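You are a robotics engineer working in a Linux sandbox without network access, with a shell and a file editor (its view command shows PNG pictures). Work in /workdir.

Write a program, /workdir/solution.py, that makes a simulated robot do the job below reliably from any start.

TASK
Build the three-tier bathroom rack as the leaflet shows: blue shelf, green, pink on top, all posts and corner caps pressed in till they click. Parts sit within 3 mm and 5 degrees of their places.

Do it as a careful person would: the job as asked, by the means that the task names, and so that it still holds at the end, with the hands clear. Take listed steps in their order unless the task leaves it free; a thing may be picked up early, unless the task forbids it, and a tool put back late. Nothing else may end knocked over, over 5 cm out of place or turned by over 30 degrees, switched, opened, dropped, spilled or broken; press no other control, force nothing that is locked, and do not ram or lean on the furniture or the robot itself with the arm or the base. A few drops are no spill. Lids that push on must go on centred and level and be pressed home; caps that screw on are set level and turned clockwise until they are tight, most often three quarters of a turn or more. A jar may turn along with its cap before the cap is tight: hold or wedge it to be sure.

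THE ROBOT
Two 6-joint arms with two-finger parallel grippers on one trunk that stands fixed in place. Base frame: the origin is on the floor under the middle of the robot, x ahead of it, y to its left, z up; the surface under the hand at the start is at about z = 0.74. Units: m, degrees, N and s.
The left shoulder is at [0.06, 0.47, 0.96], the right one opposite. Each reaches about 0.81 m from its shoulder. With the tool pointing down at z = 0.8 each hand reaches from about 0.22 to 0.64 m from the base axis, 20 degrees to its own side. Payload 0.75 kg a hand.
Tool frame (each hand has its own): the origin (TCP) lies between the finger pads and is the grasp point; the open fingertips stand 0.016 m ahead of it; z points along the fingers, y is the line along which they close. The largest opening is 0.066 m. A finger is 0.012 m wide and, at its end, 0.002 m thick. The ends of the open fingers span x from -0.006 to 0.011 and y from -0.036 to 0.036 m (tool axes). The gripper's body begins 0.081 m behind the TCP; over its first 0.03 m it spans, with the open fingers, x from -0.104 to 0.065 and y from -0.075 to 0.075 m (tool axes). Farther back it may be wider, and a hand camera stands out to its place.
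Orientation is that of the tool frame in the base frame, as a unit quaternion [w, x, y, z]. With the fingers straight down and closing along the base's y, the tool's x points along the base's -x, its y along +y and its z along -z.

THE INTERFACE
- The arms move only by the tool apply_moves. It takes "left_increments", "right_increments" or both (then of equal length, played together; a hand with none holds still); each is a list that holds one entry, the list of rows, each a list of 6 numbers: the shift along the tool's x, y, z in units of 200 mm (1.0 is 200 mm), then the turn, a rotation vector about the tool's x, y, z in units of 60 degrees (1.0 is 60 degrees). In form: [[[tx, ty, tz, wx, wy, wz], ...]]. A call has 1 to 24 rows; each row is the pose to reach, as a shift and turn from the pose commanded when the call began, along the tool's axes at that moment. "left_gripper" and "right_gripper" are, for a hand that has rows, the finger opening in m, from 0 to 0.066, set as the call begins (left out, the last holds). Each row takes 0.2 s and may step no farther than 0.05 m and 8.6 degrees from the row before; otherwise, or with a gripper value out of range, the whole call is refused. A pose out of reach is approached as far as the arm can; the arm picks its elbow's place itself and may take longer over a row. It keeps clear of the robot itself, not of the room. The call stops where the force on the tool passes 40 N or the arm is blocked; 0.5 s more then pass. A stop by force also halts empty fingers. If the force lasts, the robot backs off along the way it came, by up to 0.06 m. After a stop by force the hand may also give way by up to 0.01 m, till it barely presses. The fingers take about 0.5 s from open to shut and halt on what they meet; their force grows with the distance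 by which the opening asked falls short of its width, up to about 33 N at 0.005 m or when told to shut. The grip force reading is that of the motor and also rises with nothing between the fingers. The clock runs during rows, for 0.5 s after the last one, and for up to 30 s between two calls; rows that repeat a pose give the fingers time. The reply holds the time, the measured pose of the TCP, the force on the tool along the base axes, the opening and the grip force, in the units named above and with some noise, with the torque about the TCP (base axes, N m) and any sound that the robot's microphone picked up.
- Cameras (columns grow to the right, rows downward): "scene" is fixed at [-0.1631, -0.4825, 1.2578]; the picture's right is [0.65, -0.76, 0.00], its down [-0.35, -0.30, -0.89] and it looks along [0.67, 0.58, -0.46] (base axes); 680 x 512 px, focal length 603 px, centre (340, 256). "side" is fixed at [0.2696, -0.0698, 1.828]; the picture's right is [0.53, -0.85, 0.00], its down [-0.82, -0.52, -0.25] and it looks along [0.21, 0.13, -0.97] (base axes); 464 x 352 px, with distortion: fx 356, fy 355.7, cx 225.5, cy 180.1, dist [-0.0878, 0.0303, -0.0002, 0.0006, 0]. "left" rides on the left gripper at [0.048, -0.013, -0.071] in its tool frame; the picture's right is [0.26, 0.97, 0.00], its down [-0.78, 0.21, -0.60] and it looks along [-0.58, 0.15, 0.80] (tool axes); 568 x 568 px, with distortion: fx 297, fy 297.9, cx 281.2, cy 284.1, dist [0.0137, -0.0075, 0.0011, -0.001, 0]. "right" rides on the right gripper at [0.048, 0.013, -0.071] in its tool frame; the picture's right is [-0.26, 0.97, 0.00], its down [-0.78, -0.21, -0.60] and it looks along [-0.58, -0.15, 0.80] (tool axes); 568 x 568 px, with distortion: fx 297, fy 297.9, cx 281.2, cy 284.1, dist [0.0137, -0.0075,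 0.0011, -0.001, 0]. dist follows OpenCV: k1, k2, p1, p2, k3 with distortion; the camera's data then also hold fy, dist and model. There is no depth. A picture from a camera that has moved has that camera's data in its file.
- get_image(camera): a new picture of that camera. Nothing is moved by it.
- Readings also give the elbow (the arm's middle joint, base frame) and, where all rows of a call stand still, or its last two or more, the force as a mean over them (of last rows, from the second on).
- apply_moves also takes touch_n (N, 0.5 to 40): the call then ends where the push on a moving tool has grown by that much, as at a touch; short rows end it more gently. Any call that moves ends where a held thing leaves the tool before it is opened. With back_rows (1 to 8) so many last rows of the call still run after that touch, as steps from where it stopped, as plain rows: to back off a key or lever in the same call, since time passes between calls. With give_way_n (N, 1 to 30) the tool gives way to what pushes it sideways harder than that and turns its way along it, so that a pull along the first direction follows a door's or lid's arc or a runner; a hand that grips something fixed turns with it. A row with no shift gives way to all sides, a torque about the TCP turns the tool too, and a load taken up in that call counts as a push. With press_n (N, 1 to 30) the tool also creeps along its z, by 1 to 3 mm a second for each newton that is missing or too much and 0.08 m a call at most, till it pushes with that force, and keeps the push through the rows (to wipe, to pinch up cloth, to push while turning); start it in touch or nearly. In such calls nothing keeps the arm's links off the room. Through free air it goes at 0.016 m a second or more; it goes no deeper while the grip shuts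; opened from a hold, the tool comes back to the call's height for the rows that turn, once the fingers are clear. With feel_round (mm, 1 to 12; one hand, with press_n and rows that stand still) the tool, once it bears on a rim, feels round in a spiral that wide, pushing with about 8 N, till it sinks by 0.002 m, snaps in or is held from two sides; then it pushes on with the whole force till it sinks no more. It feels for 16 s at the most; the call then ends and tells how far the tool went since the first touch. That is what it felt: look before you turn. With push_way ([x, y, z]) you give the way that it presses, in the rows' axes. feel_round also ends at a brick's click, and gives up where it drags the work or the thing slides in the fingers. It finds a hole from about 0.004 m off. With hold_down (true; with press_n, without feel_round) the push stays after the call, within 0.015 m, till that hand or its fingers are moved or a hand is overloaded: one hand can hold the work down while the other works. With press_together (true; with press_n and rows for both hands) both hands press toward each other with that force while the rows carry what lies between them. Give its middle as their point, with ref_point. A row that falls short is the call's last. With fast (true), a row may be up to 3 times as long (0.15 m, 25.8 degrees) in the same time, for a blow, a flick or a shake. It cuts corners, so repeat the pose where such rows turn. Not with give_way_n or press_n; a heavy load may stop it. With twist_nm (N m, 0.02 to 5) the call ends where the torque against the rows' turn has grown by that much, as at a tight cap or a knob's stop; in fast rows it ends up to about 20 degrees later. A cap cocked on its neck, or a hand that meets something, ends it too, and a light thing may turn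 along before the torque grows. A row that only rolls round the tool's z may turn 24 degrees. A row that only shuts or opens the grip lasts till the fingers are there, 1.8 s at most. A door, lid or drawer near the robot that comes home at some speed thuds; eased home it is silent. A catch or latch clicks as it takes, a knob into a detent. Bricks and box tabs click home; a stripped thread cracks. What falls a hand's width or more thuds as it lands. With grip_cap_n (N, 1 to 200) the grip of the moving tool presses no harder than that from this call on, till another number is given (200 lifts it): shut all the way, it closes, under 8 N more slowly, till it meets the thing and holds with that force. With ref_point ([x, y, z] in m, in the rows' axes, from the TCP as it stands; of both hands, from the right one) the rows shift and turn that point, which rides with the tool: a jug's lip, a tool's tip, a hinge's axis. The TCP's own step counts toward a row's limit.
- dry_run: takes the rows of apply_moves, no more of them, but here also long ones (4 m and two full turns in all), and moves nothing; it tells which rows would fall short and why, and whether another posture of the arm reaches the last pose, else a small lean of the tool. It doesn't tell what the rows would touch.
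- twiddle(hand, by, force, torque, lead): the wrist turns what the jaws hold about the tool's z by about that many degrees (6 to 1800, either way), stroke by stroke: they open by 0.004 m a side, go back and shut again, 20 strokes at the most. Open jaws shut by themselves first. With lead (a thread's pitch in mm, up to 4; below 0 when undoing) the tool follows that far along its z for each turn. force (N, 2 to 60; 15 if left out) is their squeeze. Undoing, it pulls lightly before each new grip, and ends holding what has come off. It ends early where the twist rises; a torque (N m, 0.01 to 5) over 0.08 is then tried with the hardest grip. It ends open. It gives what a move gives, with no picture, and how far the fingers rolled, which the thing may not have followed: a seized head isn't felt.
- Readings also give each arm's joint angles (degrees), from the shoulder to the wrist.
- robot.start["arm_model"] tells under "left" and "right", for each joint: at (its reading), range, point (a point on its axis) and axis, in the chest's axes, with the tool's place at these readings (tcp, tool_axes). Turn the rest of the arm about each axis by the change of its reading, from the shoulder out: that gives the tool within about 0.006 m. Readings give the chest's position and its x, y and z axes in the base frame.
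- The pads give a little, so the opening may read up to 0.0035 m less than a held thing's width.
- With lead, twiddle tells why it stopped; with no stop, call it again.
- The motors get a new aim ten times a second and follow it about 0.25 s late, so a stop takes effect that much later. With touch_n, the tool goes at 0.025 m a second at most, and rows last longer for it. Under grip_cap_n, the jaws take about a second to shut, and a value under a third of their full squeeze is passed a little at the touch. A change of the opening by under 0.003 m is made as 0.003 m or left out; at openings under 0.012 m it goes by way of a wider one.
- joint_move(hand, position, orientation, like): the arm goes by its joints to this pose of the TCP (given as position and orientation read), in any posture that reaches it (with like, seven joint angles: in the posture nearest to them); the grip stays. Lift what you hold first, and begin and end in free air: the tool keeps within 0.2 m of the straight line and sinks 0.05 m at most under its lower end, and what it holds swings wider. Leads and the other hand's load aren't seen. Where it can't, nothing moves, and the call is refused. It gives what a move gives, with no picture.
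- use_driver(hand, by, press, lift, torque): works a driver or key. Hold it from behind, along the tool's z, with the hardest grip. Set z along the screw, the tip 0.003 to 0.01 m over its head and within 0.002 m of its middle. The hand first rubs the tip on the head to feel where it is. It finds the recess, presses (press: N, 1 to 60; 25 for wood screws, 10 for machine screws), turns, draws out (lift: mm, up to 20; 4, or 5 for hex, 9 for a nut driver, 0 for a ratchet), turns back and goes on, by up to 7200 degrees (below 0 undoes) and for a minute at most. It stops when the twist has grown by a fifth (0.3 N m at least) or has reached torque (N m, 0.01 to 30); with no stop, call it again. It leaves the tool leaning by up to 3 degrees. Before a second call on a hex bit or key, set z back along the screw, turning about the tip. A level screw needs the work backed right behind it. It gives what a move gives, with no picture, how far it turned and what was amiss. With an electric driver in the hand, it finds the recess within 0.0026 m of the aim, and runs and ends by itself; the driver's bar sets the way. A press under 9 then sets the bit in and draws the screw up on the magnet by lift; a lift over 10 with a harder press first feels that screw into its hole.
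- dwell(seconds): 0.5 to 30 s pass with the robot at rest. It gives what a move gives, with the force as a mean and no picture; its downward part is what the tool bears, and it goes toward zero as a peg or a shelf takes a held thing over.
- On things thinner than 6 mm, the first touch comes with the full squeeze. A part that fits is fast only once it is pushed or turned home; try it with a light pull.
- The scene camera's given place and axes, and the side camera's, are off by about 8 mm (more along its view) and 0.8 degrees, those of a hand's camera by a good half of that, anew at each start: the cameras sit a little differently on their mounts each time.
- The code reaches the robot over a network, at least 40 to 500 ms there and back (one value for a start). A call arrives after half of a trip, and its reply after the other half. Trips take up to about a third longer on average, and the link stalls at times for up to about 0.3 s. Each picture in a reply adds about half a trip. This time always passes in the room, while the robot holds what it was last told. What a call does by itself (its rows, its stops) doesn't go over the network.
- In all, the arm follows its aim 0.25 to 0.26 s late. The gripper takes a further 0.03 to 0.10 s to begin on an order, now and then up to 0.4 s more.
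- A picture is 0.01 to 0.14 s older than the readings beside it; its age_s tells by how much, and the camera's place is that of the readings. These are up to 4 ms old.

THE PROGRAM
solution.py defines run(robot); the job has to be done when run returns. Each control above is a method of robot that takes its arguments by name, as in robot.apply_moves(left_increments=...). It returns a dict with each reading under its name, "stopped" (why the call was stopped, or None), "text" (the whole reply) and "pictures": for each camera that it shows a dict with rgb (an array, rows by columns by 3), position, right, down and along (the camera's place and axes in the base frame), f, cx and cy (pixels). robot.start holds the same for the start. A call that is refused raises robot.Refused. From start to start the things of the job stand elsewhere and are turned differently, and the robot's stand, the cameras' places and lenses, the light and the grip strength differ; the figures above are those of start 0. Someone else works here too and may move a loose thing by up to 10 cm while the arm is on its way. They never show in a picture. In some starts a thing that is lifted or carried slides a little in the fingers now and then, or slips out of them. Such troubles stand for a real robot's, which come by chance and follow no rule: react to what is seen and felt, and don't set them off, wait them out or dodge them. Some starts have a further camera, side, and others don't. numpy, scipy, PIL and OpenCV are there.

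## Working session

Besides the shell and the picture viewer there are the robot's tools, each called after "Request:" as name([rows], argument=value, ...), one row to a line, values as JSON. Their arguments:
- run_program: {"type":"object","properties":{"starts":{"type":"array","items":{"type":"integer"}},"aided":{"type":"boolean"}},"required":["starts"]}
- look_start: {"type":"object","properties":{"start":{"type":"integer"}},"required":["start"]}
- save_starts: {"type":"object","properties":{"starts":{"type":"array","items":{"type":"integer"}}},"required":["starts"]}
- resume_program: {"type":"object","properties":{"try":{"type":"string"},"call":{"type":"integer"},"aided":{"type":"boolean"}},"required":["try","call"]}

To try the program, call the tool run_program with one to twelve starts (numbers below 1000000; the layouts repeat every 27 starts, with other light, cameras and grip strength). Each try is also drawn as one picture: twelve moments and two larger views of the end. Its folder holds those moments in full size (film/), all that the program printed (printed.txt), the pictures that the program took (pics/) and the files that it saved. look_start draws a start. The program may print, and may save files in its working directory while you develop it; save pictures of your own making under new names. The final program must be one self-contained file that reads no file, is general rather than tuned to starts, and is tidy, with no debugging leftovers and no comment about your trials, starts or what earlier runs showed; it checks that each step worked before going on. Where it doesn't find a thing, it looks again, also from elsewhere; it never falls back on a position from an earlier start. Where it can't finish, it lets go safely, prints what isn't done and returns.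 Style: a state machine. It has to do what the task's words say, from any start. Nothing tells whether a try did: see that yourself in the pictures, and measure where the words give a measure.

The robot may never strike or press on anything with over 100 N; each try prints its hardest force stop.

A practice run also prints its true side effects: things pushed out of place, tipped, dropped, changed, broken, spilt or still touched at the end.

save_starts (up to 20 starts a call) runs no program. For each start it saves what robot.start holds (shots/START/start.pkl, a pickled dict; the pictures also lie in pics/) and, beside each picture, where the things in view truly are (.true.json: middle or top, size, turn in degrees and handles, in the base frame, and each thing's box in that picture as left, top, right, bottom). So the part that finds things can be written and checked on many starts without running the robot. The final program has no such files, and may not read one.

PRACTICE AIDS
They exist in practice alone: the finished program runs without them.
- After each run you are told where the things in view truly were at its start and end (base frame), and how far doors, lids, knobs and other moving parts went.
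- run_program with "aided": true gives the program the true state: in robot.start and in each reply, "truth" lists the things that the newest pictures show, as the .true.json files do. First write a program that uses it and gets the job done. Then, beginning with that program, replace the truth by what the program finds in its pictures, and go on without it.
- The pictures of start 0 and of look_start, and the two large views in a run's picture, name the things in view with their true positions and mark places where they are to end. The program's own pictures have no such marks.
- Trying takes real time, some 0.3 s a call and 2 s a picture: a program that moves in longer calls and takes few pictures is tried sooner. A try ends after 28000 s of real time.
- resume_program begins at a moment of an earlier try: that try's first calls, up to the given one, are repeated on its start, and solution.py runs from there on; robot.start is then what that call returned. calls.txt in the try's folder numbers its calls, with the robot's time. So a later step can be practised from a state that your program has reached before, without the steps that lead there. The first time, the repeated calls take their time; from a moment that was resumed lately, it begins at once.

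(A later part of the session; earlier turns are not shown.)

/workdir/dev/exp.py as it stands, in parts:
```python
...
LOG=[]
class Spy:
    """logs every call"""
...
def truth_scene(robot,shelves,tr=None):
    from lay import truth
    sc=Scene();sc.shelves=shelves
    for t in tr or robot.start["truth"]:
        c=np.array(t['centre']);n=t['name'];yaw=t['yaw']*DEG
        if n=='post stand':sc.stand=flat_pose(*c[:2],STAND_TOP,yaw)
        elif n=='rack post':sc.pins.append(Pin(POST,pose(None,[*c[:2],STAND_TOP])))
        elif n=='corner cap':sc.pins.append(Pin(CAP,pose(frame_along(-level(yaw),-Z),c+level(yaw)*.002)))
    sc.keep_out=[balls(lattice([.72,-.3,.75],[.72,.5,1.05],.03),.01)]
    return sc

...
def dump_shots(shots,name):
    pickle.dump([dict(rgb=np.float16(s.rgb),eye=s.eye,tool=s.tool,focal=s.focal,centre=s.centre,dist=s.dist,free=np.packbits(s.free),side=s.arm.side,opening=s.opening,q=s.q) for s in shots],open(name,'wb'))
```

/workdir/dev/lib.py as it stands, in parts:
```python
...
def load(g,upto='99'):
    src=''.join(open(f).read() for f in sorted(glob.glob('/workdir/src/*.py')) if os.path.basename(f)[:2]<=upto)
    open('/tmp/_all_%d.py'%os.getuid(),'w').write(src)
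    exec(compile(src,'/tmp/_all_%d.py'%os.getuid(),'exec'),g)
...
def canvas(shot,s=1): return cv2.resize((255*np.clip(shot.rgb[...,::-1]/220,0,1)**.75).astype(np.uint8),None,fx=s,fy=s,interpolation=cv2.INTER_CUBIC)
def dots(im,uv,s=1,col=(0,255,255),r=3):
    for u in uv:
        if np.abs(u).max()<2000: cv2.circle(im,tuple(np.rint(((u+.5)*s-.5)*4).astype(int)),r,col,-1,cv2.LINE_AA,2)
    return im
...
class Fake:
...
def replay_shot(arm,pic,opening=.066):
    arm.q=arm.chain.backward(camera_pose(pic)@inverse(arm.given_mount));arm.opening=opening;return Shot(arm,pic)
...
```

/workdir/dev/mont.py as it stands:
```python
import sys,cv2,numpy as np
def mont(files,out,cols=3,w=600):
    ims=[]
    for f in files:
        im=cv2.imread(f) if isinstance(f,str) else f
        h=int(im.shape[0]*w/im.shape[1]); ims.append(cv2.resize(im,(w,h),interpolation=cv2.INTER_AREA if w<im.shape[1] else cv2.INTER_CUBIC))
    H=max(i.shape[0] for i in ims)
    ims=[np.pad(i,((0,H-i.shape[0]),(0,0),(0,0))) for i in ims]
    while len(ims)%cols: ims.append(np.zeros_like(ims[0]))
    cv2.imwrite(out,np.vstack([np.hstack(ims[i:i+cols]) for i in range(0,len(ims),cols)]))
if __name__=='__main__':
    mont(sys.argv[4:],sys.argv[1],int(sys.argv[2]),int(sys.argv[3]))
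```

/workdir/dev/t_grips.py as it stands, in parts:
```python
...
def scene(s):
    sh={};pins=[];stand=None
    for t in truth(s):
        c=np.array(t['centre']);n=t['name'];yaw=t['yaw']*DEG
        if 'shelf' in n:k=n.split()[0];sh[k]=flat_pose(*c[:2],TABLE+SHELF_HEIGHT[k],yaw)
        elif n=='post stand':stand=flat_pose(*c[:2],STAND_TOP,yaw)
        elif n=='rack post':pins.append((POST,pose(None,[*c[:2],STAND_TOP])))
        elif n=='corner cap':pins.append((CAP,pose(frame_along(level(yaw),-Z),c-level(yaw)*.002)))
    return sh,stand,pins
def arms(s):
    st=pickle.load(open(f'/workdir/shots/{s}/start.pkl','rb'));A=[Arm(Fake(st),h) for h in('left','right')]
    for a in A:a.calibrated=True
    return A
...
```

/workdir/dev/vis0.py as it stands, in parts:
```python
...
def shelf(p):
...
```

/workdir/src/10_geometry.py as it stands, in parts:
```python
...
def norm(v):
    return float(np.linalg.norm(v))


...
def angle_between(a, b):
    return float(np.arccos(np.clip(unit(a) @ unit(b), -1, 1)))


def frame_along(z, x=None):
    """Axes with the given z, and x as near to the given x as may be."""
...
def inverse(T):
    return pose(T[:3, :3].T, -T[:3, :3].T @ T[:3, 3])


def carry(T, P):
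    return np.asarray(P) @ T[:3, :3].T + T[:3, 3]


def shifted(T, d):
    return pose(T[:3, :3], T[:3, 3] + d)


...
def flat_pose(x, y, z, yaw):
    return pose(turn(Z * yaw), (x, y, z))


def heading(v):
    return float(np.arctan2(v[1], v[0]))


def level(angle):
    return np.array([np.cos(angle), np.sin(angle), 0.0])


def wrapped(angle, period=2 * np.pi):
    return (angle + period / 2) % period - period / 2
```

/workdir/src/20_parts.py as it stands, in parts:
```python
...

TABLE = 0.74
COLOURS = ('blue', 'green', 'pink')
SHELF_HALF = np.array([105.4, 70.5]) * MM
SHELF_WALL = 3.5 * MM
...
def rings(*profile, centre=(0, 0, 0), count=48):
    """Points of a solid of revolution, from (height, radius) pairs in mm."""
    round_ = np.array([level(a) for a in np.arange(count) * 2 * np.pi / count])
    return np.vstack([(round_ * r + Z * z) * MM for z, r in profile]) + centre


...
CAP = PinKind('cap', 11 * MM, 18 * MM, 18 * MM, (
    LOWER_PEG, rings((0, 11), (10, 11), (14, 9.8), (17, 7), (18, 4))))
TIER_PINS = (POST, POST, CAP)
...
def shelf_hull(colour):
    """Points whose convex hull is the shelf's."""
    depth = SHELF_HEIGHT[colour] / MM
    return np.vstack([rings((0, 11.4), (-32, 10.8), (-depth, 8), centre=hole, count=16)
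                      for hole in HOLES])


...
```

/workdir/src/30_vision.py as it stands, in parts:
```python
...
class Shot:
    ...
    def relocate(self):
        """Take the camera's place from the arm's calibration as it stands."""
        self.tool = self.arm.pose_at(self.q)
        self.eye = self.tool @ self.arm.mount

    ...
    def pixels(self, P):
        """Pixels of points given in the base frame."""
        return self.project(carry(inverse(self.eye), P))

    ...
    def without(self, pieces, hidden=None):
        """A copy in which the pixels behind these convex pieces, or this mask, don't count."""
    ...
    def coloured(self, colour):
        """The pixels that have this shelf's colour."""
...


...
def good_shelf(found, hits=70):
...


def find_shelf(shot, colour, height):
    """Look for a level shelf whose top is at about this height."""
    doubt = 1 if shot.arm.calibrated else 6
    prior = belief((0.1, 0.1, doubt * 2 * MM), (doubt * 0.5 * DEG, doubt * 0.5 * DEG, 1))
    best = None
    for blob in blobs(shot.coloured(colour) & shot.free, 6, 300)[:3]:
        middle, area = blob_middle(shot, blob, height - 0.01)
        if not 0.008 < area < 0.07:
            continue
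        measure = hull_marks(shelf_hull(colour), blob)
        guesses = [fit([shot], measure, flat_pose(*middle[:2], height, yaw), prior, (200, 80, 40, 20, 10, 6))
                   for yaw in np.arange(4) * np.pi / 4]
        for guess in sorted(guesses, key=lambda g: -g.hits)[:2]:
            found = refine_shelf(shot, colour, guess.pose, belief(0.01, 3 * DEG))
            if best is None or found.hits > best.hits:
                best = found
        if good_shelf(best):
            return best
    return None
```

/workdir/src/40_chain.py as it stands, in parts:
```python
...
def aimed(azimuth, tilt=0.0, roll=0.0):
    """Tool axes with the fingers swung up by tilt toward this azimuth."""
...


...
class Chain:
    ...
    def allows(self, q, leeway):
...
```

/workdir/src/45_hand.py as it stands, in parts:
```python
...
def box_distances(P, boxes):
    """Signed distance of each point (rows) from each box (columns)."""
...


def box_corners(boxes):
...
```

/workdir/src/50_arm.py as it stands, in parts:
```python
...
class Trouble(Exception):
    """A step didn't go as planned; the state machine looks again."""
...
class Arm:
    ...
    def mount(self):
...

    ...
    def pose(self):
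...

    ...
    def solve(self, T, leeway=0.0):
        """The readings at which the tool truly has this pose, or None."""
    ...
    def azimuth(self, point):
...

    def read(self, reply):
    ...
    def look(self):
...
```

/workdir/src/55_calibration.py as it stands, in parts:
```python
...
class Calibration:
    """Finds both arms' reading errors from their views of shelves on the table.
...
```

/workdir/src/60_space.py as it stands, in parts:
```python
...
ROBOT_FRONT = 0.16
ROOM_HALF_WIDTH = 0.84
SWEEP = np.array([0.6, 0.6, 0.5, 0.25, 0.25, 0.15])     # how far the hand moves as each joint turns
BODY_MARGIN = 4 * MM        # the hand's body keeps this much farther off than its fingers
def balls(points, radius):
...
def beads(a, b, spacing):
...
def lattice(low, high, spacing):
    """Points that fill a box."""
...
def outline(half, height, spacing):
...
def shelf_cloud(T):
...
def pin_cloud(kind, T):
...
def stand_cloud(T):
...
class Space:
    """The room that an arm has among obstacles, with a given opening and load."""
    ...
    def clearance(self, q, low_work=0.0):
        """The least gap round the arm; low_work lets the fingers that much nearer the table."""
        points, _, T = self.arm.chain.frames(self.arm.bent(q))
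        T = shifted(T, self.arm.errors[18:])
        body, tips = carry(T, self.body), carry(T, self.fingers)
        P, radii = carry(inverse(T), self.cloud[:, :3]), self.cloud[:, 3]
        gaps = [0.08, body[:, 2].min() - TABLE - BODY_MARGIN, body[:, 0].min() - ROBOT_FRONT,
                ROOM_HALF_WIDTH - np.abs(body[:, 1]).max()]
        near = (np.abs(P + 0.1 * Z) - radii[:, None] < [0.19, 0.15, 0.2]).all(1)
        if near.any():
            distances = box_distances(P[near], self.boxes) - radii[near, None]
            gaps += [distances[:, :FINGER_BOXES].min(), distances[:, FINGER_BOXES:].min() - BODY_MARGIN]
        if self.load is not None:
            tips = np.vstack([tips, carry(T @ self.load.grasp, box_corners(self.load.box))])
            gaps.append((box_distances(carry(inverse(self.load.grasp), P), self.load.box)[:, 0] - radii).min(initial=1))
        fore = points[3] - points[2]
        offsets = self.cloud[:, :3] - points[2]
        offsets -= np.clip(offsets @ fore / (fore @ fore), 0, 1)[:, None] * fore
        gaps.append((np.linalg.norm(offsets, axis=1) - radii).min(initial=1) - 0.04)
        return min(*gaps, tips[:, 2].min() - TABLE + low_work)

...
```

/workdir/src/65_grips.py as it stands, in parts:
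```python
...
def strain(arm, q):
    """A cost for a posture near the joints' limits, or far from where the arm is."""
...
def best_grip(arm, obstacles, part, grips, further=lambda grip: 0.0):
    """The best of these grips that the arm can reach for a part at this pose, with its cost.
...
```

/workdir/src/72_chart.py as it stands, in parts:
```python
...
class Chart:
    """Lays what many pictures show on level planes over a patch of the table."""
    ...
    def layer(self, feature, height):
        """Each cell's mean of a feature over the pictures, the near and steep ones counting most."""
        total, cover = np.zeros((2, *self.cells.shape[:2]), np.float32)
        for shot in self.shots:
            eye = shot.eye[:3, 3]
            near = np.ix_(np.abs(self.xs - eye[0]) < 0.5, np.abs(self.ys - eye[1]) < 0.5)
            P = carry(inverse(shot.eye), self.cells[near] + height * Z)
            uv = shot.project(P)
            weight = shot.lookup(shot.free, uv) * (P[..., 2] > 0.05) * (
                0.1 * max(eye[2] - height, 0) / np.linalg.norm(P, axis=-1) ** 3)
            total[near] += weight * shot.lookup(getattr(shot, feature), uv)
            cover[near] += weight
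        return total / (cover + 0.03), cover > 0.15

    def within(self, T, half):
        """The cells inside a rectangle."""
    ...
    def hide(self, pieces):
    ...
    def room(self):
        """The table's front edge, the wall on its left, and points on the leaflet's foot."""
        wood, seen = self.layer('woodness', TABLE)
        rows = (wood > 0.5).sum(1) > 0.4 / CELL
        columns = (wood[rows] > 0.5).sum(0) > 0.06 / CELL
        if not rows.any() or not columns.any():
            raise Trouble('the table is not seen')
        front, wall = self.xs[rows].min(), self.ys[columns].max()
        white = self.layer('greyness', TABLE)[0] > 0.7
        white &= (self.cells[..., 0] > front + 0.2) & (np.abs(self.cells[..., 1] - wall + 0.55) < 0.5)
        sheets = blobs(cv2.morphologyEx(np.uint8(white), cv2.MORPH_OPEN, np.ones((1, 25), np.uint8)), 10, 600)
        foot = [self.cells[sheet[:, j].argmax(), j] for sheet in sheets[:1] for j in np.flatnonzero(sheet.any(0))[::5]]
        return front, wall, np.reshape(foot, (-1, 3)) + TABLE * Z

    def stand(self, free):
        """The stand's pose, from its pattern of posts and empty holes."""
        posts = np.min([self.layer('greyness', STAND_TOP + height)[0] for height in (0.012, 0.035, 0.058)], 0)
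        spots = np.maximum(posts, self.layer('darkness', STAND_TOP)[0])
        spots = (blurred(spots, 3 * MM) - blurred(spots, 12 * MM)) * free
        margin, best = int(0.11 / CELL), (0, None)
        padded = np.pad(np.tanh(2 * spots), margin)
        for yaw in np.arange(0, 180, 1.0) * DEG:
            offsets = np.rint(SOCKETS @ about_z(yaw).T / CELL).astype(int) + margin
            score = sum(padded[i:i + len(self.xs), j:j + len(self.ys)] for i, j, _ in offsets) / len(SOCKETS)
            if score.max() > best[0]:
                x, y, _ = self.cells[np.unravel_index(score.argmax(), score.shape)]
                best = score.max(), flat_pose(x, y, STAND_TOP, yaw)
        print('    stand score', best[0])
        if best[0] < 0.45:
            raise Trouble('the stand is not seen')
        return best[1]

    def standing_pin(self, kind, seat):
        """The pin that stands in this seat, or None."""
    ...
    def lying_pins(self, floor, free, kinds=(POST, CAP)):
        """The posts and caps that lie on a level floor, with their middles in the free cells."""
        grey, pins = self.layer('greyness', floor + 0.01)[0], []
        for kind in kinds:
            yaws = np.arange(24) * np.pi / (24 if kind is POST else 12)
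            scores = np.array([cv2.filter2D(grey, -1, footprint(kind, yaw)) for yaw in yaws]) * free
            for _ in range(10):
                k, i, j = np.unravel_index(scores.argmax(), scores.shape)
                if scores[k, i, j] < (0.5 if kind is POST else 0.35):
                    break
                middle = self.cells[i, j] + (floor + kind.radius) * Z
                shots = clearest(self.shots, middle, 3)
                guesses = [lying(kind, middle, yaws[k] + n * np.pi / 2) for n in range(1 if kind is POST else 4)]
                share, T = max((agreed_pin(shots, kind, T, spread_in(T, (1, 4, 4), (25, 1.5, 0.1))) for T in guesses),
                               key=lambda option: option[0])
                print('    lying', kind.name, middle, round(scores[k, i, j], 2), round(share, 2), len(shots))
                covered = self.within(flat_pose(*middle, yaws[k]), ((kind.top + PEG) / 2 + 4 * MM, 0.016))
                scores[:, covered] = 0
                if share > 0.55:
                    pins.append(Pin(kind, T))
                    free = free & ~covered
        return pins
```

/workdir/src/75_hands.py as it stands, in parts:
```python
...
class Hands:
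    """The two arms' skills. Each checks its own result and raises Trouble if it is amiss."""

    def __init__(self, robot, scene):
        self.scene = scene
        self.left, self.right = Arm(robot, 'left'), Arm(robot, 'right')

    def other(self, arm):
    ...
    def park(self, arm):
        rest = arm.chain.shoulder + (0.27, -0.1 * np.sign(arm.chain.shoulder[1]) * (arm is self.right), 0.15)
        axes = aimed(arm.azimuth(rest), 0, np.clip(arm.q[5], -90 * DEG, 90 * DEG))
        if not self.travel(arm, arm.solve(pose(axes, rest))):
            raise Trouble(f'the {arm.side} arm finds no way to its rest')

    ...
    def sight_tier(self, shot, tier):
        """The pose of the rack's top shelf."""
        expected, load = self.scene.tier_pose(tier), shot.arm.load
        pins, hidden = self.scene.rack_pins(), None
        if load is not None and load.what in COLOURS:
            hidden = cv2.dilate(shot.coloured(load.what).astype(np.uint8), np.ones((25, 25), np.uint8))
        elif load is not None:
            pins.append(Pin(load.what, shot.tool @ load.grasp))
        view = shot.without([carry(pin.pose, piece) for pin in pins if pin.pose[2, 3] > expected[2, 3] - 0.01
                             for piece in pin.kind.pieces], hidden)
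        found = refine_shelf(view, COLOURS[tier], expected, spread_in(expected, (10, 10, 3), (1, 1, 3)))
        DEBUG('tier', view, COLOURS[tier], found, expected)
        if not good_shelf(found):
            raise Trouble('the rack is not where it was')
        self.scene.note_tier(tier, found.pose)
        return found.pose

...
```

```bash
cd /workdir; python3 - <<'EOF'
p='/workdir/src/20_parts.py';s=open(p).read()
s=s.replace("rings((0, 11), (10, 11), (14, 9.8), (17, 7), (18, 4))","rings((0, 10.9), (10, 11), (14, 10), (16.5, 8.2), (18, 4.2))");open(p,'w').write(s)
p='/workdir/dev/t_grips.py';s=open(p).read()
s=s.replace("pose(frame_along(level(yaw),-Z),c-level(yaw)*.002)","pose(frame_along(-level(yaw),-Z),c+level(yaw)*.002)");open(p,'w').write(s)
EOF
cat > dev/t_far.py <<'EOF'
from t_grips import *
L,R=arms(6);c=R.chain;print(c.upper,c.fore,c.hand,c.crank/DEG,c.low/DEG,c.high/DEG)
# max fingertip radius at cap height
for tilt in range(40,75,5):
    row=[]
    for roll in(0,90,180):
        best=0
        for r in np.arange(.6,.82,.003):
            ax=aimed(30*DEG,tilt*DEG,roll*DEG);tip=c.shoulder*[1,1,0]+r*level(30*DEG)+(TABLE+.008)*Z
            q=R.solve(pose(ax,tip-ax@[PAD,0,FINGERTIP]))
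            if q is not None and Space(R,[],.03).clearance(q,.02)>0:best=r
        row.append(round(best,3))
    print(tilt,row)
for s in range(27):
    sh,stand,pins=scene(s);L,R=arms(s)
    for k,T in pins:
        if k is CAP:
            m=carry(T,.002*Z);r=[norm((m-a.chain.shoulder)[:2]) for a in(L,R)]
            if min(r)>.66:
                ob=[stand_cloud(stand)]
                print(s,m[:2],np.round(r,3),'dir rel',round(wrapped(heading(T[:3,2])-R.azimuth(m))/DEG),'stand gap',round(box_distances(carry(inverse(stand),m[None]),np.array([[[-.1,-.08,-1],[.1,.08,1]]]))[0,0],3),[round(best_grip(R,o,T,g)[0],1) for o in([],ob) for g in(PEG_GRIPS,ROUGH_GRIPS)])
EOF
python3 dev/t_far.py
```

```text
0.305824557548932 0.30004487997631285 0.1997133445716635 11.220120485645921 [-110.  -70.   26. -169.   16. -169.] [110.   68.2 150.  169.  118.  169. ]
40 [np.float64(0.717), np.float64(0.72), 0]
45 [np.float64(0.726), np.float64(0.729), 0]
50 [0, 0, 0]
55 [0, 0, 0]
60 [0, 0, 0]
65 [0, 0, 0]
70 [0, 0, 0]
1 [0.64 0.06] [0.7  0.78] dir rel 77 stand gap 0.117 [inf, inf, inf, inf]
1 [ 0.63 -0.1 ] [0.81 0.68] dir rel -158 stand gap 0.111 [np.float64(1.7), np.float64(1.3), np.float64(1.7), np.float64(1.3)]
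4 [0.62 0.09] [0.68 0.79] dir rel 109 stand gap 0.084 [inf, inf, inf, inf]
6 [ 0.64 -0.03] [0.77 0.73] dir rel -99 stand gap 0.058 [inf, np.float64(5.4), inf, inf]
6 [ 0.63 -0.13] [0.83 0.67] dir rel -7 stand gap 0.021 [np.float64(1.0), np.float64(1.3), inf, np.float64(2.7)]
8 [ 0.58 -0.02] [0.71 0.69] dir rel 68 stand gap 0.033 [np.float64(2.5), np.float64(1.8), np.float64(3.9), np.float64(2.5)]
9 [ 0.58 -0.04] [0.73 0.68] dir rel -55 stand gap 0.047 [np.float64(1.8), np.float64(1.7), np.float64(3.6), np.float64(2.3)]
10 [ 0.6  -0.01] [0.72 0.71] dir rel 145 stand gap 0.074 [np.float64(4.2), np.float64(2.5), inf, np.float64(2.6)]
11 [0.58 0.03] [0.68 0.72] dir rel -72 stand gap 0.112 [inf, np.float64(4.0), inf, np.float64(4.0)]
12 [ 0.62 -0.07] [0.78 0.69] dir rel 149 stand gap 0.1 [np.float64(2.3), np.float64(1.7), np.float64(2.3), np.float64(1.7)]
15 [0.57 0.05] [0.66 0.73] dir rel -122 stand gap 0.25 [inf, np.float64(5.9), inf, np.float64(5.9)]
17 [ 0.59 -0.04] [0.74 0.69] dir rel -42 stand gap 0.042 [np.float64(1.8), np.float64(2.2), np.float64(1.9), np.float64(2.2)]
18 [ 0.62 -0.02] [0.75 0.72] dir rel -130 stand gap 0.083 [inf, np.float64(4.9), inf, np.float64(6.9)]
21 [0.58 0.05] [0.67 0.73] dir rel -53 stand gap 0.045 [inf, inf, inf, inf]
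21 [ 0.64 -0.05] [0.78 0.71] dir rel -58 stand gap 0.069 [inf, np.float64(3.3), inf, np.float64(4.7)]
23 [ 0.64 -0.09] [0.81 0.69] dir rel 39 stand gap 0.159 [np.float64(1.8), np.float64(2.2), np.float64(1.8), np.float64(2.2)]
24 [0.65 0.03] [0.73 0.77] dir rel 177 stand gap 0.129 [inf, inf, inf, inf]
25 [ 0.58 -0.03] [0.73 0.68] dir rel -96 stand gap 0.115 [inf, np.float64(1.5), inf, np.float64(1.5)]
26 [ 0.59 -0.07] [0.76 0.67] dir rel 145 stand gap 0.036 [np.float64(1.7), np.float64(1.2), np.float64(3.3), np.float64(2.0)]
```

```bash
cd /workdir; cat > src/70_scene.py <<'EOF'
# --------------------------------------------------------------- the scene

LEAFLET_RISE = np.array([0.12, 0, 0.28])        # from the leaflet's foot to its top, on the safe side


@dataclass(eq=False)
class Pin:
    """A post or cap. If it lies, its x points down."""
    kind: PinKind
    pose: np.ndarray

    @property
    def upright(self):
        return abs(self.pose[2, 2]) > 0.7

    @property
    def middle(self):
        return carry(self.pose, (self.kind.top - PEG) / 2 * Z)

    @property
    def pieces(self):
        return [carry(self.pose, piece) for piece in self.kind.pieces]


class Scene:
    """Where things were last seen, and how far the rack has got.

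    Till the room is charted, it is taken to be as tight as the robot allows.
    """

    def __init__(self, shoulder):
        self.charted = False
        self.front, self.wall = ROBOT_FRONT, shoulder[1] + 0.14
        self.leaflet = beads((0.61, -0.35, TABLE), (0.61, 0.45, TABLE), 0.01)
        self.border = -0.3      # other people's things may stand to the right of this
        self.shelves = {}       # those that are loose; the blue one carries the rack
        self.pins = []          # those that are loose
        self.stand = None
        self.tiers = 1
        self.seated = set()     # tier and corner of each pin in the rack
        self.clicked = set()

    def tier_pose(self, tier):
        return shifted(self.shelves['blue'], tier * TIER * Z)

    def seat(self, tier, corner):
        return self.tier_pose(tier) @ pose(None, HOLES[corner])

    def note_tier(self, T):
        """Place the rack by a sight of one of its shelves, keeping the corners' numbers."""
        yaw = heading(self.shelves['blue'][:3, 0])
        yaw += wrapped(heading(T[:3, 0]) - yaw, np.pi)
        self.shelves['blue'] = flat_pose(T[0, 3], T[1, 3], TABLE + SHELF_HEIGHT['blue'], yaw)

    def rack_pins(self):
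        return [Pin(TIER_PINS[tier], self.seat(tier, corner)) for tier, corner in sorted(self.seated)]

    def loose(self, kind):
        return [pin for pin in self.pins if pin.kind is kind]

    def room(self):
        """Clouds of the wall, the leaflet and whatever may stand where no one has looked."""
        clouds = [balls((0.4, self.wall + 100, 0.9), 100),
                  balls(self.leaflet[::3, None] + beads(np.zeros(3), LEAFLET_RISE, 0.025), 5 * MM),
                  balls(lattice((0.28, self.border, TABLE), (0.8, self.border, TABLE + 0.13), 0.035), 0.01),
                  balls(lattice((0.28, -0.85, TABLE + 0.15), (0.8, self.border - 0.02, TABLE + 0.15), 0.04), 0.01)]
        if not self.charted:
            clouds.append(balls(lattice((0.3, -0.45, TABLE + 0.09), (0.7, 0.8, TABLE + 0.09), 0.04), 0.01))
        return clouds

    def fixtures(self):
        return self.room() + ([] if self.stand is None else [stand_cloud(self.stand)])

    def obstacles(self, without=None):
        """Clouds of everything but one loose pin or shelf."""
        clouds = [shelf_cloud(T) for colour, T in self.shelves.items() if colour != without]
        clouds += [shelf_cloud(self.tier_pose(tier)) for tier in range(1, self.tiers)]
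        clouds += [pin_cloud(pin.kind, pin.pose) for pin in self.pins + self.rack_pins() if pin is not without]
        return self.fixtures() + clouds


EOF
cat > src/80_eyes.py <<'EOF'
# -------------------------------------------------------- what the eyes do

SHELF_LOOKOUTS = ((0.42, 0.16), (0.40, 0.44), (0.60, 0.52), (0.58, 0.22), (0.45, 0.62), (0.45, -0.05))
TABLE_LOOKOUTS = ((0.36, 0.70), (0.58, 0.62), (0.34, 0.48), (0.60, 0.40), (0.33, 0.24), (0.60, 0.20),
                  (0.46, 0.12), (0.62, 0.04), (0.33, 0.04), (0.33, -0.08), (0.62, -0.04), (0.48, -0.12),
                  (0.62, -0.20), (0.31, -0.20), (0.56, -0.34), (0.34, -0.34))
WHOLE_TABLE = (0.14, -0.56), (0.86, 1.1)


class Eyes:
    """Looks for the parts with the hand cameras and keeps the scene up to date."""

    def __init__(self, hands):
        self.hands, self.scene = hands, hands.scene
        self.random = np.random.default_rng(0)
        self.first_shots = []

    def look_at(self, arm, point, distances=(0.17, 0.3), choices=12):
        """A picture of a point, from the steepest of some random postures that show it."""
        space, options = Space(arm, self.scene.obstacles(), None if arm.load else OPEN, arm.load), []
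        for n in range(8000):
            distance = self.random.uniform(*distances) + 0.04 * (n // 1000)
            swerve, tilt, roll = self.random.uniform((-50, -25, -130), (50, 55, 130)) * DEG
            axes = aimed(arm.azimuth(point) + swerve, tilt, roll)
            tool = pose(axes, point - axes @ (-0.12 * distance, 0, distance))
            q = arm.solve(tool)
            if q is not None and space.clearance(q) > space.margin + 5 * MM:
                slant = angle_between(carry(tool, arm.mount[:3, 3]) - point, Z)
                options.append((2 * slant ** 2 + strain(arm, q), tool))
            if len(options) >= choices or options and n > 2000:
                break
        else:
            raise Trouble(f'the {arm.side} camera cannot be brought to see a place')
        self.hands.go(arm, min(options, key=lambda option: option[0])[1], None if arm.load else OPEN)
        shot = arm.look()
        return shot if arm.load is None else shot.without(Pin(arm.load.what, shot.tool @ arm.load.grasp).pieces)

    def look_round(self, points):
        hands = self.hands
        return [self.look_at(hands.left if point[1] > 0 else hands.right, np.array(point)) for point in points]

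    # Before the work

    def spot_shelves(self, shot):
        found = {colour: find_shelf(shot, colour, TABLE + SHELF_HEIGHT[colour]) for colour in COLOURS}
        found = {colour: sight for colour, sight in found.items() if sight is not None}
        self.scene.shelves.update({colour: sight.pose for colour, sight in found.items()})
        return found

    def find_shelves(self):
        for x, y in SHELF_LOOKOUTS * 2:
            self.spot_shelves(self.look_at(self.hands.left, np.array([x, y, TABLE]), (0.26, 0.36)))
            if len(self.scene.shelves) == len(COLOURS):
                return
        raise Trouble('not all shelves are seen')

    def calibrate(self):
        """Look at the shelves from many sides till each arm's errors are known."""
        hands, scene = self.hands, self.scene
        calibration, self.first_shots = Calibration([hands.left, hands.right]), []
        for arm, farthest in ((hands.left, 0.28), (hands.right, 0.36)):
            hands.park(hands.other(arm))
            for n in range(30):
                nearest = min(COLOURS, key=lambda colour: scene.shelves[colour][1, 3])
                colour = COLOURS[n % 3] if arm is hands.left else nearest
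                shot = self.look_at(arm, scene.shelves[colour][:3, 3], (0.14, farthest), choices=1)
                self.first_shots.append(shot)
                for colour, found in self.spot_shelves(shot).items():
                    calibration.add(shot, colour, found)
                useful = {tuple(view[1]) for view in calibration.views if view[0] is arm}
                if len(useful) > 3 and calibration.solve() < 2.5 and len(useful) >= 12:
                    break
            else:
                raise Trouble(f'the {arm.side} arm cannot be calibrated')
            arm.calibrated = True
            print(arm.side, n, np.median(calibration.misfits), arm.errors / np.r_[[DEG] * 12, [MM] * 3, [DEG] * 3, [MM] * 3])
        print('sd', np.sqrt(np.diag(calibration.covariance))[:42].reshape(2, 21) / np.r_[[DEG] * 12, [MM] * 3, [DEG] * 3, [MM] * 3])
        for shot in self.first_shots:
            shot.relocate()

    # Taking stock

    def best_sight(self, shots, colour, height):
        """The pose of a level shelf at about this height, from the pictures that show most of it."""
        shots = sorted(shots, key=lambda shot: -(shot.coloured(colour) & shot.free).sum())[:4]
        sights = [sight for sight in (find_shelf(shot, colour, height) for shot in shots) if sight is not None]
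        return max(sights, key=lambda sight: sight.hits).pose if sights else None

    def chart_shelves(self, shots):
        scene = self.scene
        top = self.best_sight(shots, COLOURS[scene.tiers - 1], scene.tier_pose(scene.tiers - 1)[2, 3])
        if top is None:
            return False
        scene.note_tier(top)
        for colour in COLOURS[scene.tiers:]:
            T = self.best_sight(shots, colour, TABLE + SHELF_HEIGHT[colour])
            if T is None:
                return False
            scene.shelves[colour] = T
        return True

    def bare_cells(self, chart):
        """The cells of the table on which nothing big stands; what does stand there is hidden."""
        scene, (x, y, _) = self.scene, np.moveaxis(chart.cells, -1, 0)
        bare = (x > scene.front) & (y < scene.wall - 8 * MM)
        if len(scene.leaflet):
            bare &= x < np.interp(y, scene.leaflet[:, 1], scene.leaflet[:, 0] - 8 * MM, np.inf, np.inf)
        for T in scene.shelves.values():
            bare &= ~chart.within(T, SHELF_HALF)
        hulls = [carry(T, shelf_hull(colour)) for colour, T in scene.shelves.items()]
        hulls += [carry(scene.tier_pose(tier), shelf_hull(COLOURS[tier])) for tier in range(1, scene.tiers)]
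        chart.hide(hulls + [piece for pin in scene.rack_pins() for piece in pin.pieces])
        return bare

    def chart_lying(self, chart, bare, posts):
        """The pins that lie on the table round the stand and its posts."""
        stand = carry(self.scene.stand, box_corners(np.array([[[*-STAND_HALF, TABLE - STAND_TOP], [*STAND_HALF, 0]]])))
        chart.hide([stand] + [piece for post in posts for piece in post.pieces])
        return chart.lying_pins(TABLE, bare & ~chart.within(self.scene.stand, STAND_HALF))

    def missing(self, kind):
        """How many pins of a kind are not accounted for."""
        scene, loads = self.scene, [arm.load for arm in (self.hands.left, self.hands.right) if arm.load]
        known = [pin.kind for pin in scene.pins + scene.rack_pins()] + [load.what for load in loads]
        return len(HOLES) * TIER_PINS.count(kind) - known.count(kind)

    def take_stock(self, shots):
        """Bring the scene up to date. True if every part is accounted for."""
        scene = self.scene
        if not scene.charted:
            scene.front, scene.wall, scene.leaflet = Chart(shots + self.first_shots, *WHOLE_TABLE).room()
        if not self.chart_shelves(shots):
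            return False
        chart = Chart(shots, *WHOLE_TABLE)
        bare = self.bare_cells(chart)
        stand = chart.stand(bare)
        if stand is None:
            return False
        scene.stand, scene.pins = stand, []
        posts = [chart.standing_pin(POST, socket) for socket in carry(stand, SOCKETS)]
        scene.pins = [post for post in posts if post is not None]
        for pin in self.chart_lying(chart, bare, scene.pins):
            if self.missing(pin.kind) > 0:
                scene.pins.append(pin)
        rightmost = min([pin.middle[1] for pin in scene.pins] + list(carry(stand, outline(STAND_HALF, 0, 0.1))[:, 1]))
        scene.border = min(scene.border, rightmost - 0.07) if scene.charted else rightmost - 0.12
        scene.charted = True
        return not self.missing(POST) and not self.missing(CAP)

    def survey(self):
        """Look over the whole table, and again from elsewhere if something isn't found."""
        shots = []
        for round_ in range(3):
            places = TABLE_LOOKOUTS + self.random.normal(0, 0.03 * round_, (len(TABLE_LOOKOUTS), 2))
            shots += self.look_round([(x, min(y, self.scene.wall - 0.06), TABLE) for x, y in places])
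            self.last = shots
            if self.take_stock(shots):
                return True
        return False


EOF
python3 - <<'EOF'
p='/workdir/src/72_chart.py';s=open(p).read()
s=s.replace("""        if best[0] < 0.45:
            raise Trouble('the stand is not seen')
        return best[1]""","""        return best[1] if best[0] > 0.45 else None""")
s=s.replace("(0.5 if kind is POST else 0.35)","0.45").replace("if share > 0.55:","if share > 0.6:")
s=s.replace("white &= (self.cells[..., 0] > front + 0.2) & (np.abs(self.cells[..., 1] - wall + 0.55) < 0.5)","white &= (self.cells[..., 0] > front + 0.25) & (self.cells[..., 1] < wall - 0.03)")
s=s.replace("""        return total / (cover + 0.03), cover > 0.15""","""        return total / (cover + 0.03)""").replace("wood, seen = self.layer('woodness', TABLE)","wood = self.layer('woodness', TABLE)")
s=s.replace("TABLE)[0] > 0.7","TABLE) > 0.7").replace("STAND_TOP + height)[0]","STAND_TOP + height)").replace("STAND_TOP)[0])","STAND_TOP))").replace("floor + 0.01)[0]","floor + 0.01)")
open(p,'w').write(s+'\n\n')
p='/workdir/src/60_space.py';s=open(p).read()
s=s.replace("ROOM_HALF_WIDTH = 0.84\n","")
s=s.replace("""body[:, 0].min() - ROBOT_FRONT,
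                ROOM_HALF_WIDTH - np.abs(body[:, 1]).max()]""","""body[:, 0].min() - ROBOT_FRONT]""")
open(p,'w').write(s)
p='/workdir/src/75_hands.py';s=open(p).read()
s=s.replace("""    def __init__(self, robot, scene):
        self.scene = scene
        self.left, self.right = Arm(robot, 'left'), Arm(robot, 'right')""","""    def __init__(self, robot):
        self.left, self.right = Arm(robot, 'left'), Arm(robot, 'right')
        self.scene = Scene(self.left.chain.shoulder)""")
s=s.replace("(0.27, -0.1 * np.sign(arm.chain.shoulder[1]) * (arm is self.right), 0.15)","(0.27, -0.06 * np.sign(arm.chain.shoulder[1]), 0.15)")
s=s.replace("self.scene.note_tier(tier, found.pose)","self.scene.note_tier(found.pose)")
open(p,'w').write(s)
p='/workdir/src/65_grips.py';s=open(p).read();open(p,'w').write(s.rstrip('\n')+'\n\n\n')
EOF
cat > dev/t_look.py <<'EOF'
from t_grips import *
for s in (24,4,5,15,19):
    st=pickle.load(open(f'/workdir/shots/{s}/start.pkl','rb'));H=Hands(Fake(st));E=Eyes(H);sh,stand,pins=scene(s);H.scene.shelves=sh
    got=[]
    def go(arm,T,o=None):got.append(T);raise StopIteration
    H.go=go
    for arm,P,d in [(H.right,sh['blue'][:3,3],(.14,.36))]*3+[(H.left,sh[c][:3,3],(.14,.28)) for c in COLOURS]:
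        t0=time.time()
        try:E.look_at(arm,P,d,1)
        except StopIteration:print(s,arm.side,P,got[-1][:3,3],round(norm(got[-1][:3,3]-P),2),round(time.time()-t0,2))
        except Trouble as e:print(s,e)
    for a in(H.left,H.right):
        rest=a.chain.shoulder+(0.27,-0.06*np.sign(a.chain.shoulder[1]),0.15);print([round(Space(a,H.scene.obstacles()).clearance(a.solve(pose(aimed(a.azimuth(rest),0,r*DEG),rest))),3) for r in(-90,0,90)],Space(a,H.scene.obstacles()).clearance(a.q))
EOF
python3 dev/t_look.py
```

```text
24 right [0.47 0.18 0.78] [0.44 0.01 1.02] 0.29 0.0
24 right [0.47 0.18 0.78] [0.43 0.07 0.98] 0.23 0.0
24 right [0.47 0.18 0.78] [ 0.4  -0.08  0.96] 0.32 0.01
24 left [0.47 0.18 0.78] [0.48 0.2  0.93] 0.15 0.0
24 left [0.36 0.39 0.77] [0.39 0.41 1.02] 0.25 0.0
24 left [0.55 0.52 0.77] [0.48 0.46 1.04] 0.28 0.01
[0.08, 0.08, 0.08] 0.08
[0.08, 0.08, 0.08] 0.08
4 right [0.56 0.26 0.78] [ 0.48 -0.    0.96] 0.32 0.0
4 right [0.56 0.26 0.78] [0.51 0.06 0.96] 0.27 0.0
4 right [0.56 0.26 0.78] [0.38 0.08 0.99] 0.33 0.0
4 left [0.56 0.26 0.78] [0.49 0.24 1.03] 0.26 0.0
4 left [0.36 0.54 0.77] [0.44 0.45 1.03] 0.27 0.04
4 left [0.58 0.52 0.77] [0.51 0.44 0.95] 0.2 0.0
[0.08, 0.08, 0.08] 0.08
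[0.08, 0.08, 0.08] 0.0529028457562202
5 right [0.39 0.23 0.78] [0.38 0.06 1.02] 0.29 0.0
5 right [0.39 0.23 0.78] [ 0.35 -0.04  0.96] 0.32 0.01
5 right [0.39 0.23 0.78] [0.37 0.06 0.97] 0.26 0.0
5 left [0.39 0.23 0.78] [0.46 0.26 0.97] 0.2 0.0
5 left [0.6  0.29 0.77] [0.58 0.33 0.96] 0.19 0.0
5 left [0.49 0.6  0.77] [0.44 0.48 0.99] 0.25 0.03
[0.08, 0.08, 0.08] 0.08
[0.08, 0.08, 0.08] 0.08
15 right [0.39 0.07 0.78] [ 0.38 -0.08  1.07] 0.32 0.0
15 right [0.39 0.07 0.78] [ 0.45 -0.08  0.99] 0.26 0.0
15 right [0.39 0.07 0.78] [ 0.36 -0.1   1.02] 0.29 0.0
15 left [0.39 0.07 0.78] [0.33 0.08 0.93] 0.16 0.0
15 left [0.35 0.39 0.77] [0.35 0.4  0.97] 0.2 0.0
15 left [0.58 0.42 0.77] [0.55 0.41 1.04] 0.26 0.0
[0.08, 0.08, 0.08] 0.08
[0.08, 0.08, 0.08] 0.08
19 right [0.62 0.13 0.78] [0.43 0.02 0.96] 0.28 0.0
19 right [0.62 0.13 0.78] [ 0.5  -0.12  0.96] 0.32 0.01
19 right [0.62 0.13 0.78] [ 0.54 -0.04  0.97] 0.26 0.0
19 left [0.62 0.13 0.78] [0.52 0.28 0.99] 0.27 0.0
19 left [0.4  0.39 0.77] [0.38 0.42 0.96] 0.19 0.0
19 left [0.64 0.37 0.77] [0.56 0.42 0.93] 0.19 0.01
[0.08, 0.08, 0.08] 0.08
[0.08, 0.08, 0.08] 0.08
```

```bash
cd /workdir/runs/024_start24; cut -c1-400 printed.txt | head -8; cat calls.txt | tail -5; ls pics | tail -8
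```

```text
shelves 3 None
left 11 0.4679575469790409 [ 0.14 -0.23  0.15  2.64 -0.49  3.4   0.    0.18  0.22  0.1   0.23 -0.    4.44 -3.1   0.58  0.18 -0.25  0.13 -0.   -0.    0.7 ]
Traceback (most recent call last):
  File "solution.py", line 8, in run
37 86.2 s apply_moves
38 90.6 s apply_moves
39 90.6 s get_image
40 93.6 s apply_moves
41 93.6 s get_image
044_right.json
044_right.png
047_right.json
047_right.png
051_right.json
051_right.png
053_right.json
053_right.png
```

```bash
cd /workdir; cat > dev/t_24.py <<'EOF'
from lib import *
import json
from PIL import Image
st=pickle.load(open('shots/24/start.pkl','rb'));R=Arm(Fake(st),'right');ims=[]
for f in sorted(glob.glob('runs/024_start24/pics/*_right.png'))[-5:]:
    p=json.load(open(f[:-4]+'.json'));p['rgb']=np.array(Image.open(f).convert('RGB'))
    s=replay_shot(R,p);im=canvas(s)
    for c in COLOURS:
        g=find_shelf(s,c,TABLE+SHELF_HEIGHT[c])
        if g:print(f,c,g.share,g.hits,g.pose[:3,3],angle_between(g.pose[:3,2],Z)/DEG);dots(im,s.pixels(carry(g.pose,SHELF_EDGES[0])))
    ims.append(im)
mont(ims,'v/a.png',3,500)
EOF
python3 dev/t_24.py
```

```text
runs/024_start24/pics/044_right.png blue 0.65896523 421.73776 [0.49 0.19 0.79] 2.7204501280999223
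runs/024_start24/pics/047_right.png blue 0.7066955 503.16718 [0.47 0.19 0.78] 2.2098933758779684
runs/024_start24/pics/047_right.png green 0.54658234 249.78812 [0.36 0.4  0.78] 2.254705227165668
runs/024_start24/pics/047_right.png pink 0.5727005 178.68256 [0.55 0.53 0.78] 2.180609360761708
runs/024_start24/pics/051_right.png blue 0.71128356 534.88525 [0.48 0.18 0.78] 2.0360195141845994
runs/024_start24/pics/051_right.png green 0.61102295 142.36835 [0.36 0.4  0.78] 1.8818284616820253
runs/024_start24/pics/051_right.png pink 0.5699315 174.96896 [0.55 0.52 0.78] 2.014953491753103
runs/024_start24/pics/053_right.png blue 0.75103486 552.76166 [0.47 0.17 0.77] 2.1128566304020193
runs/024_start24/pics/053_right.png green 0.59504104 95.801605 [ 1.35 -0.14  0.73] 17.045652056395564
runs/024_start24/pics/053_right.png pink 0.7004317 370.52838 [0.54 0.51 0.76] 2.073504186318709
```

View /workdir/v/a.png

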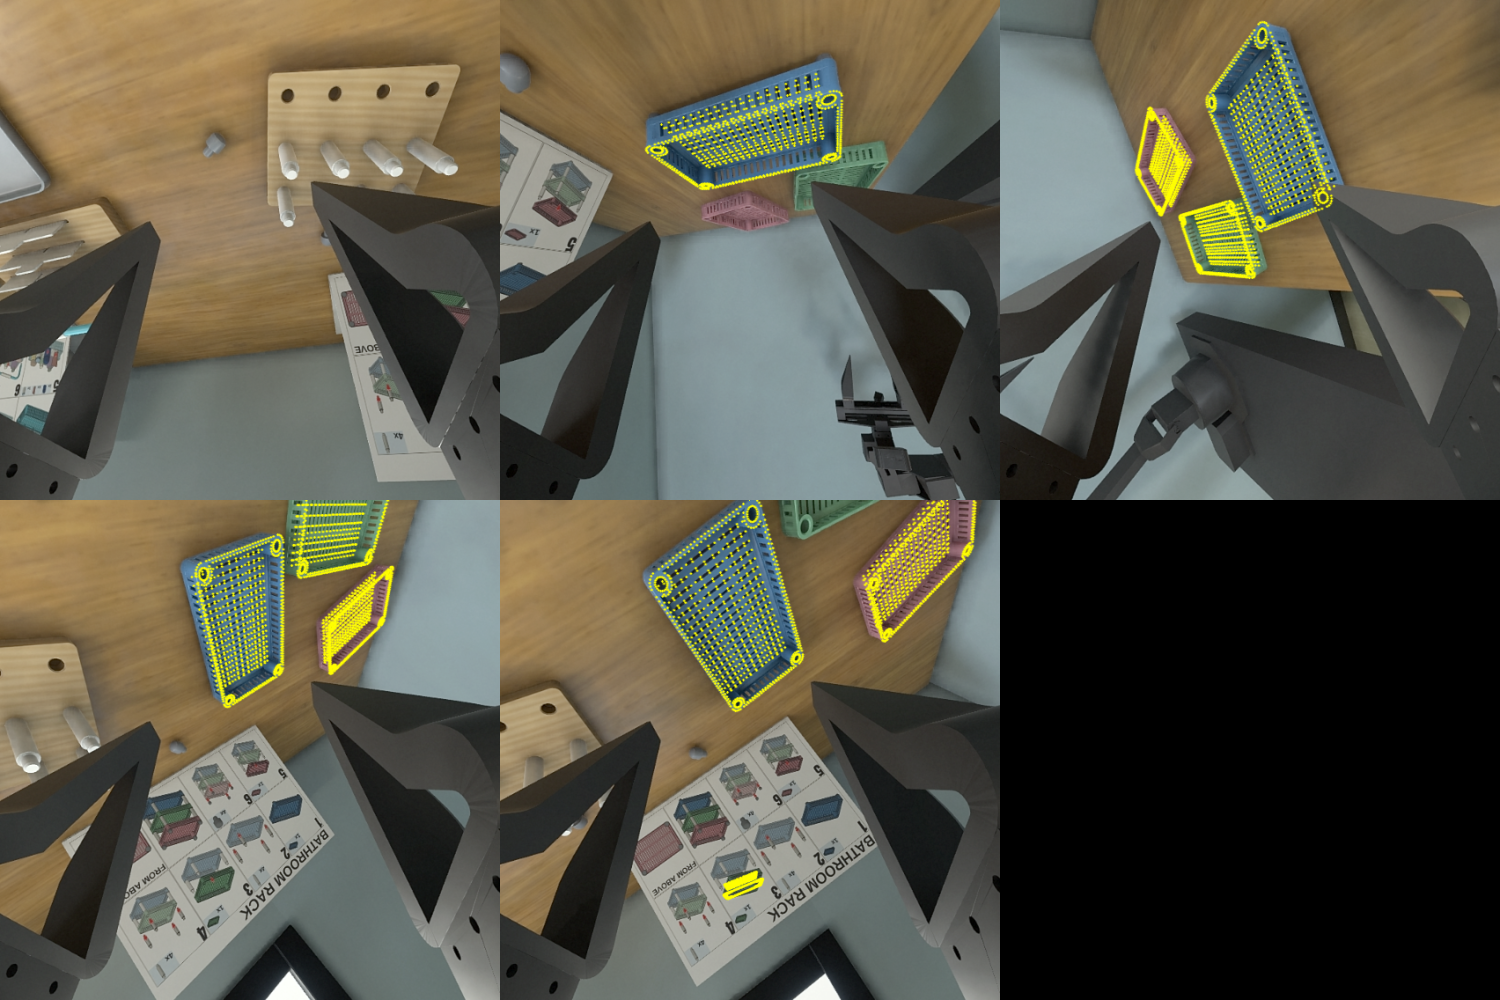

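```bash
cd /workdir; python3 - <<'EOF'
p='/workdir/src/30_vision.py';s=open(p).read()
s=s.replace("""        if not 0.008 < area < 0.07:
            continue""","""        if not 0.008 < area < 0.07 or norm(middle - shot.eye[:3, 3]) > 0.65:
            continue""")
s=s.replace("""            if best is None or found.hits > best.hits:
                best = found
        if good_shelf(best):""","""            # The leaflet's drawings of the shelves fail this test.
            T = found.pose
            real = T[0, 3] < FARTHEST and angle_between(T[:3, 2], Z) < (3 + doubt) * DEG and abs(
                T[2, 3] - height) < (3 + 5 * doubt) * MM
            if real and (best is None or found.hits > best.hits):
                best = found
        if good_shelf(best):""")
open(p,'w').write(s)
p='/workdir/src/20_parts.py';s=open(p).read()
s=s.replace("TABLE = 0.74\n","TABLE = 0.74\nFARTHEST = 0.86         # no part beyond this x could be reached\n")
open(p,'w').write(s)
p='/workdir/src/80_eyes.py';s=open(p).read()
s=s.replace("(0.86, 1.1)","(FARTHEST, 1.1)");open(p,'w').write(s)
EOF
cat > solution.py <<'EOF'
import sys;sys.path.insert(0,'/workdir/dev')
from exp import *
def run(robot):
    robot=Spy(robot);robot.quiet=True
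    H=Hands(robot);E=Eyes(H);sc=H.scene
    H.park(H.right)
    E.find_shelves();print('shelves',robot.n)
    E.calibrate();print('cal',robot.n,LOG[-2].get('time_s'))
    H.park(H.right)
    try:ok=E.survey()
    finally:
        dump_shots(E.last,'sweep.pkl');dump_shots(E.first_shots,'cal.pkl')
        pickle.dump((robot.start['truth'],[r.get('truth') for r in LOG]),open('truth.pkl','wb'))
    print('survey',ok,len(E.last),robot.n,LOG[-2].get('time_s'),'front',sc.front,'wall',sc.wall,'border',sc.border,'leaflet',sc.leaflet[:,0].min())
    pickle.dump(({a.side:a.errors for a in (H.left,H.right)},sc.shelves),open('errors.pkl','wb'))
    d=dict(sc.__dict__);d['pins']=[(p.kind.name,p.pose) for p in sc.pins];pickle.dump(d,open('scene.pkl','wb'))
EOF
```

```text
(no output)
```

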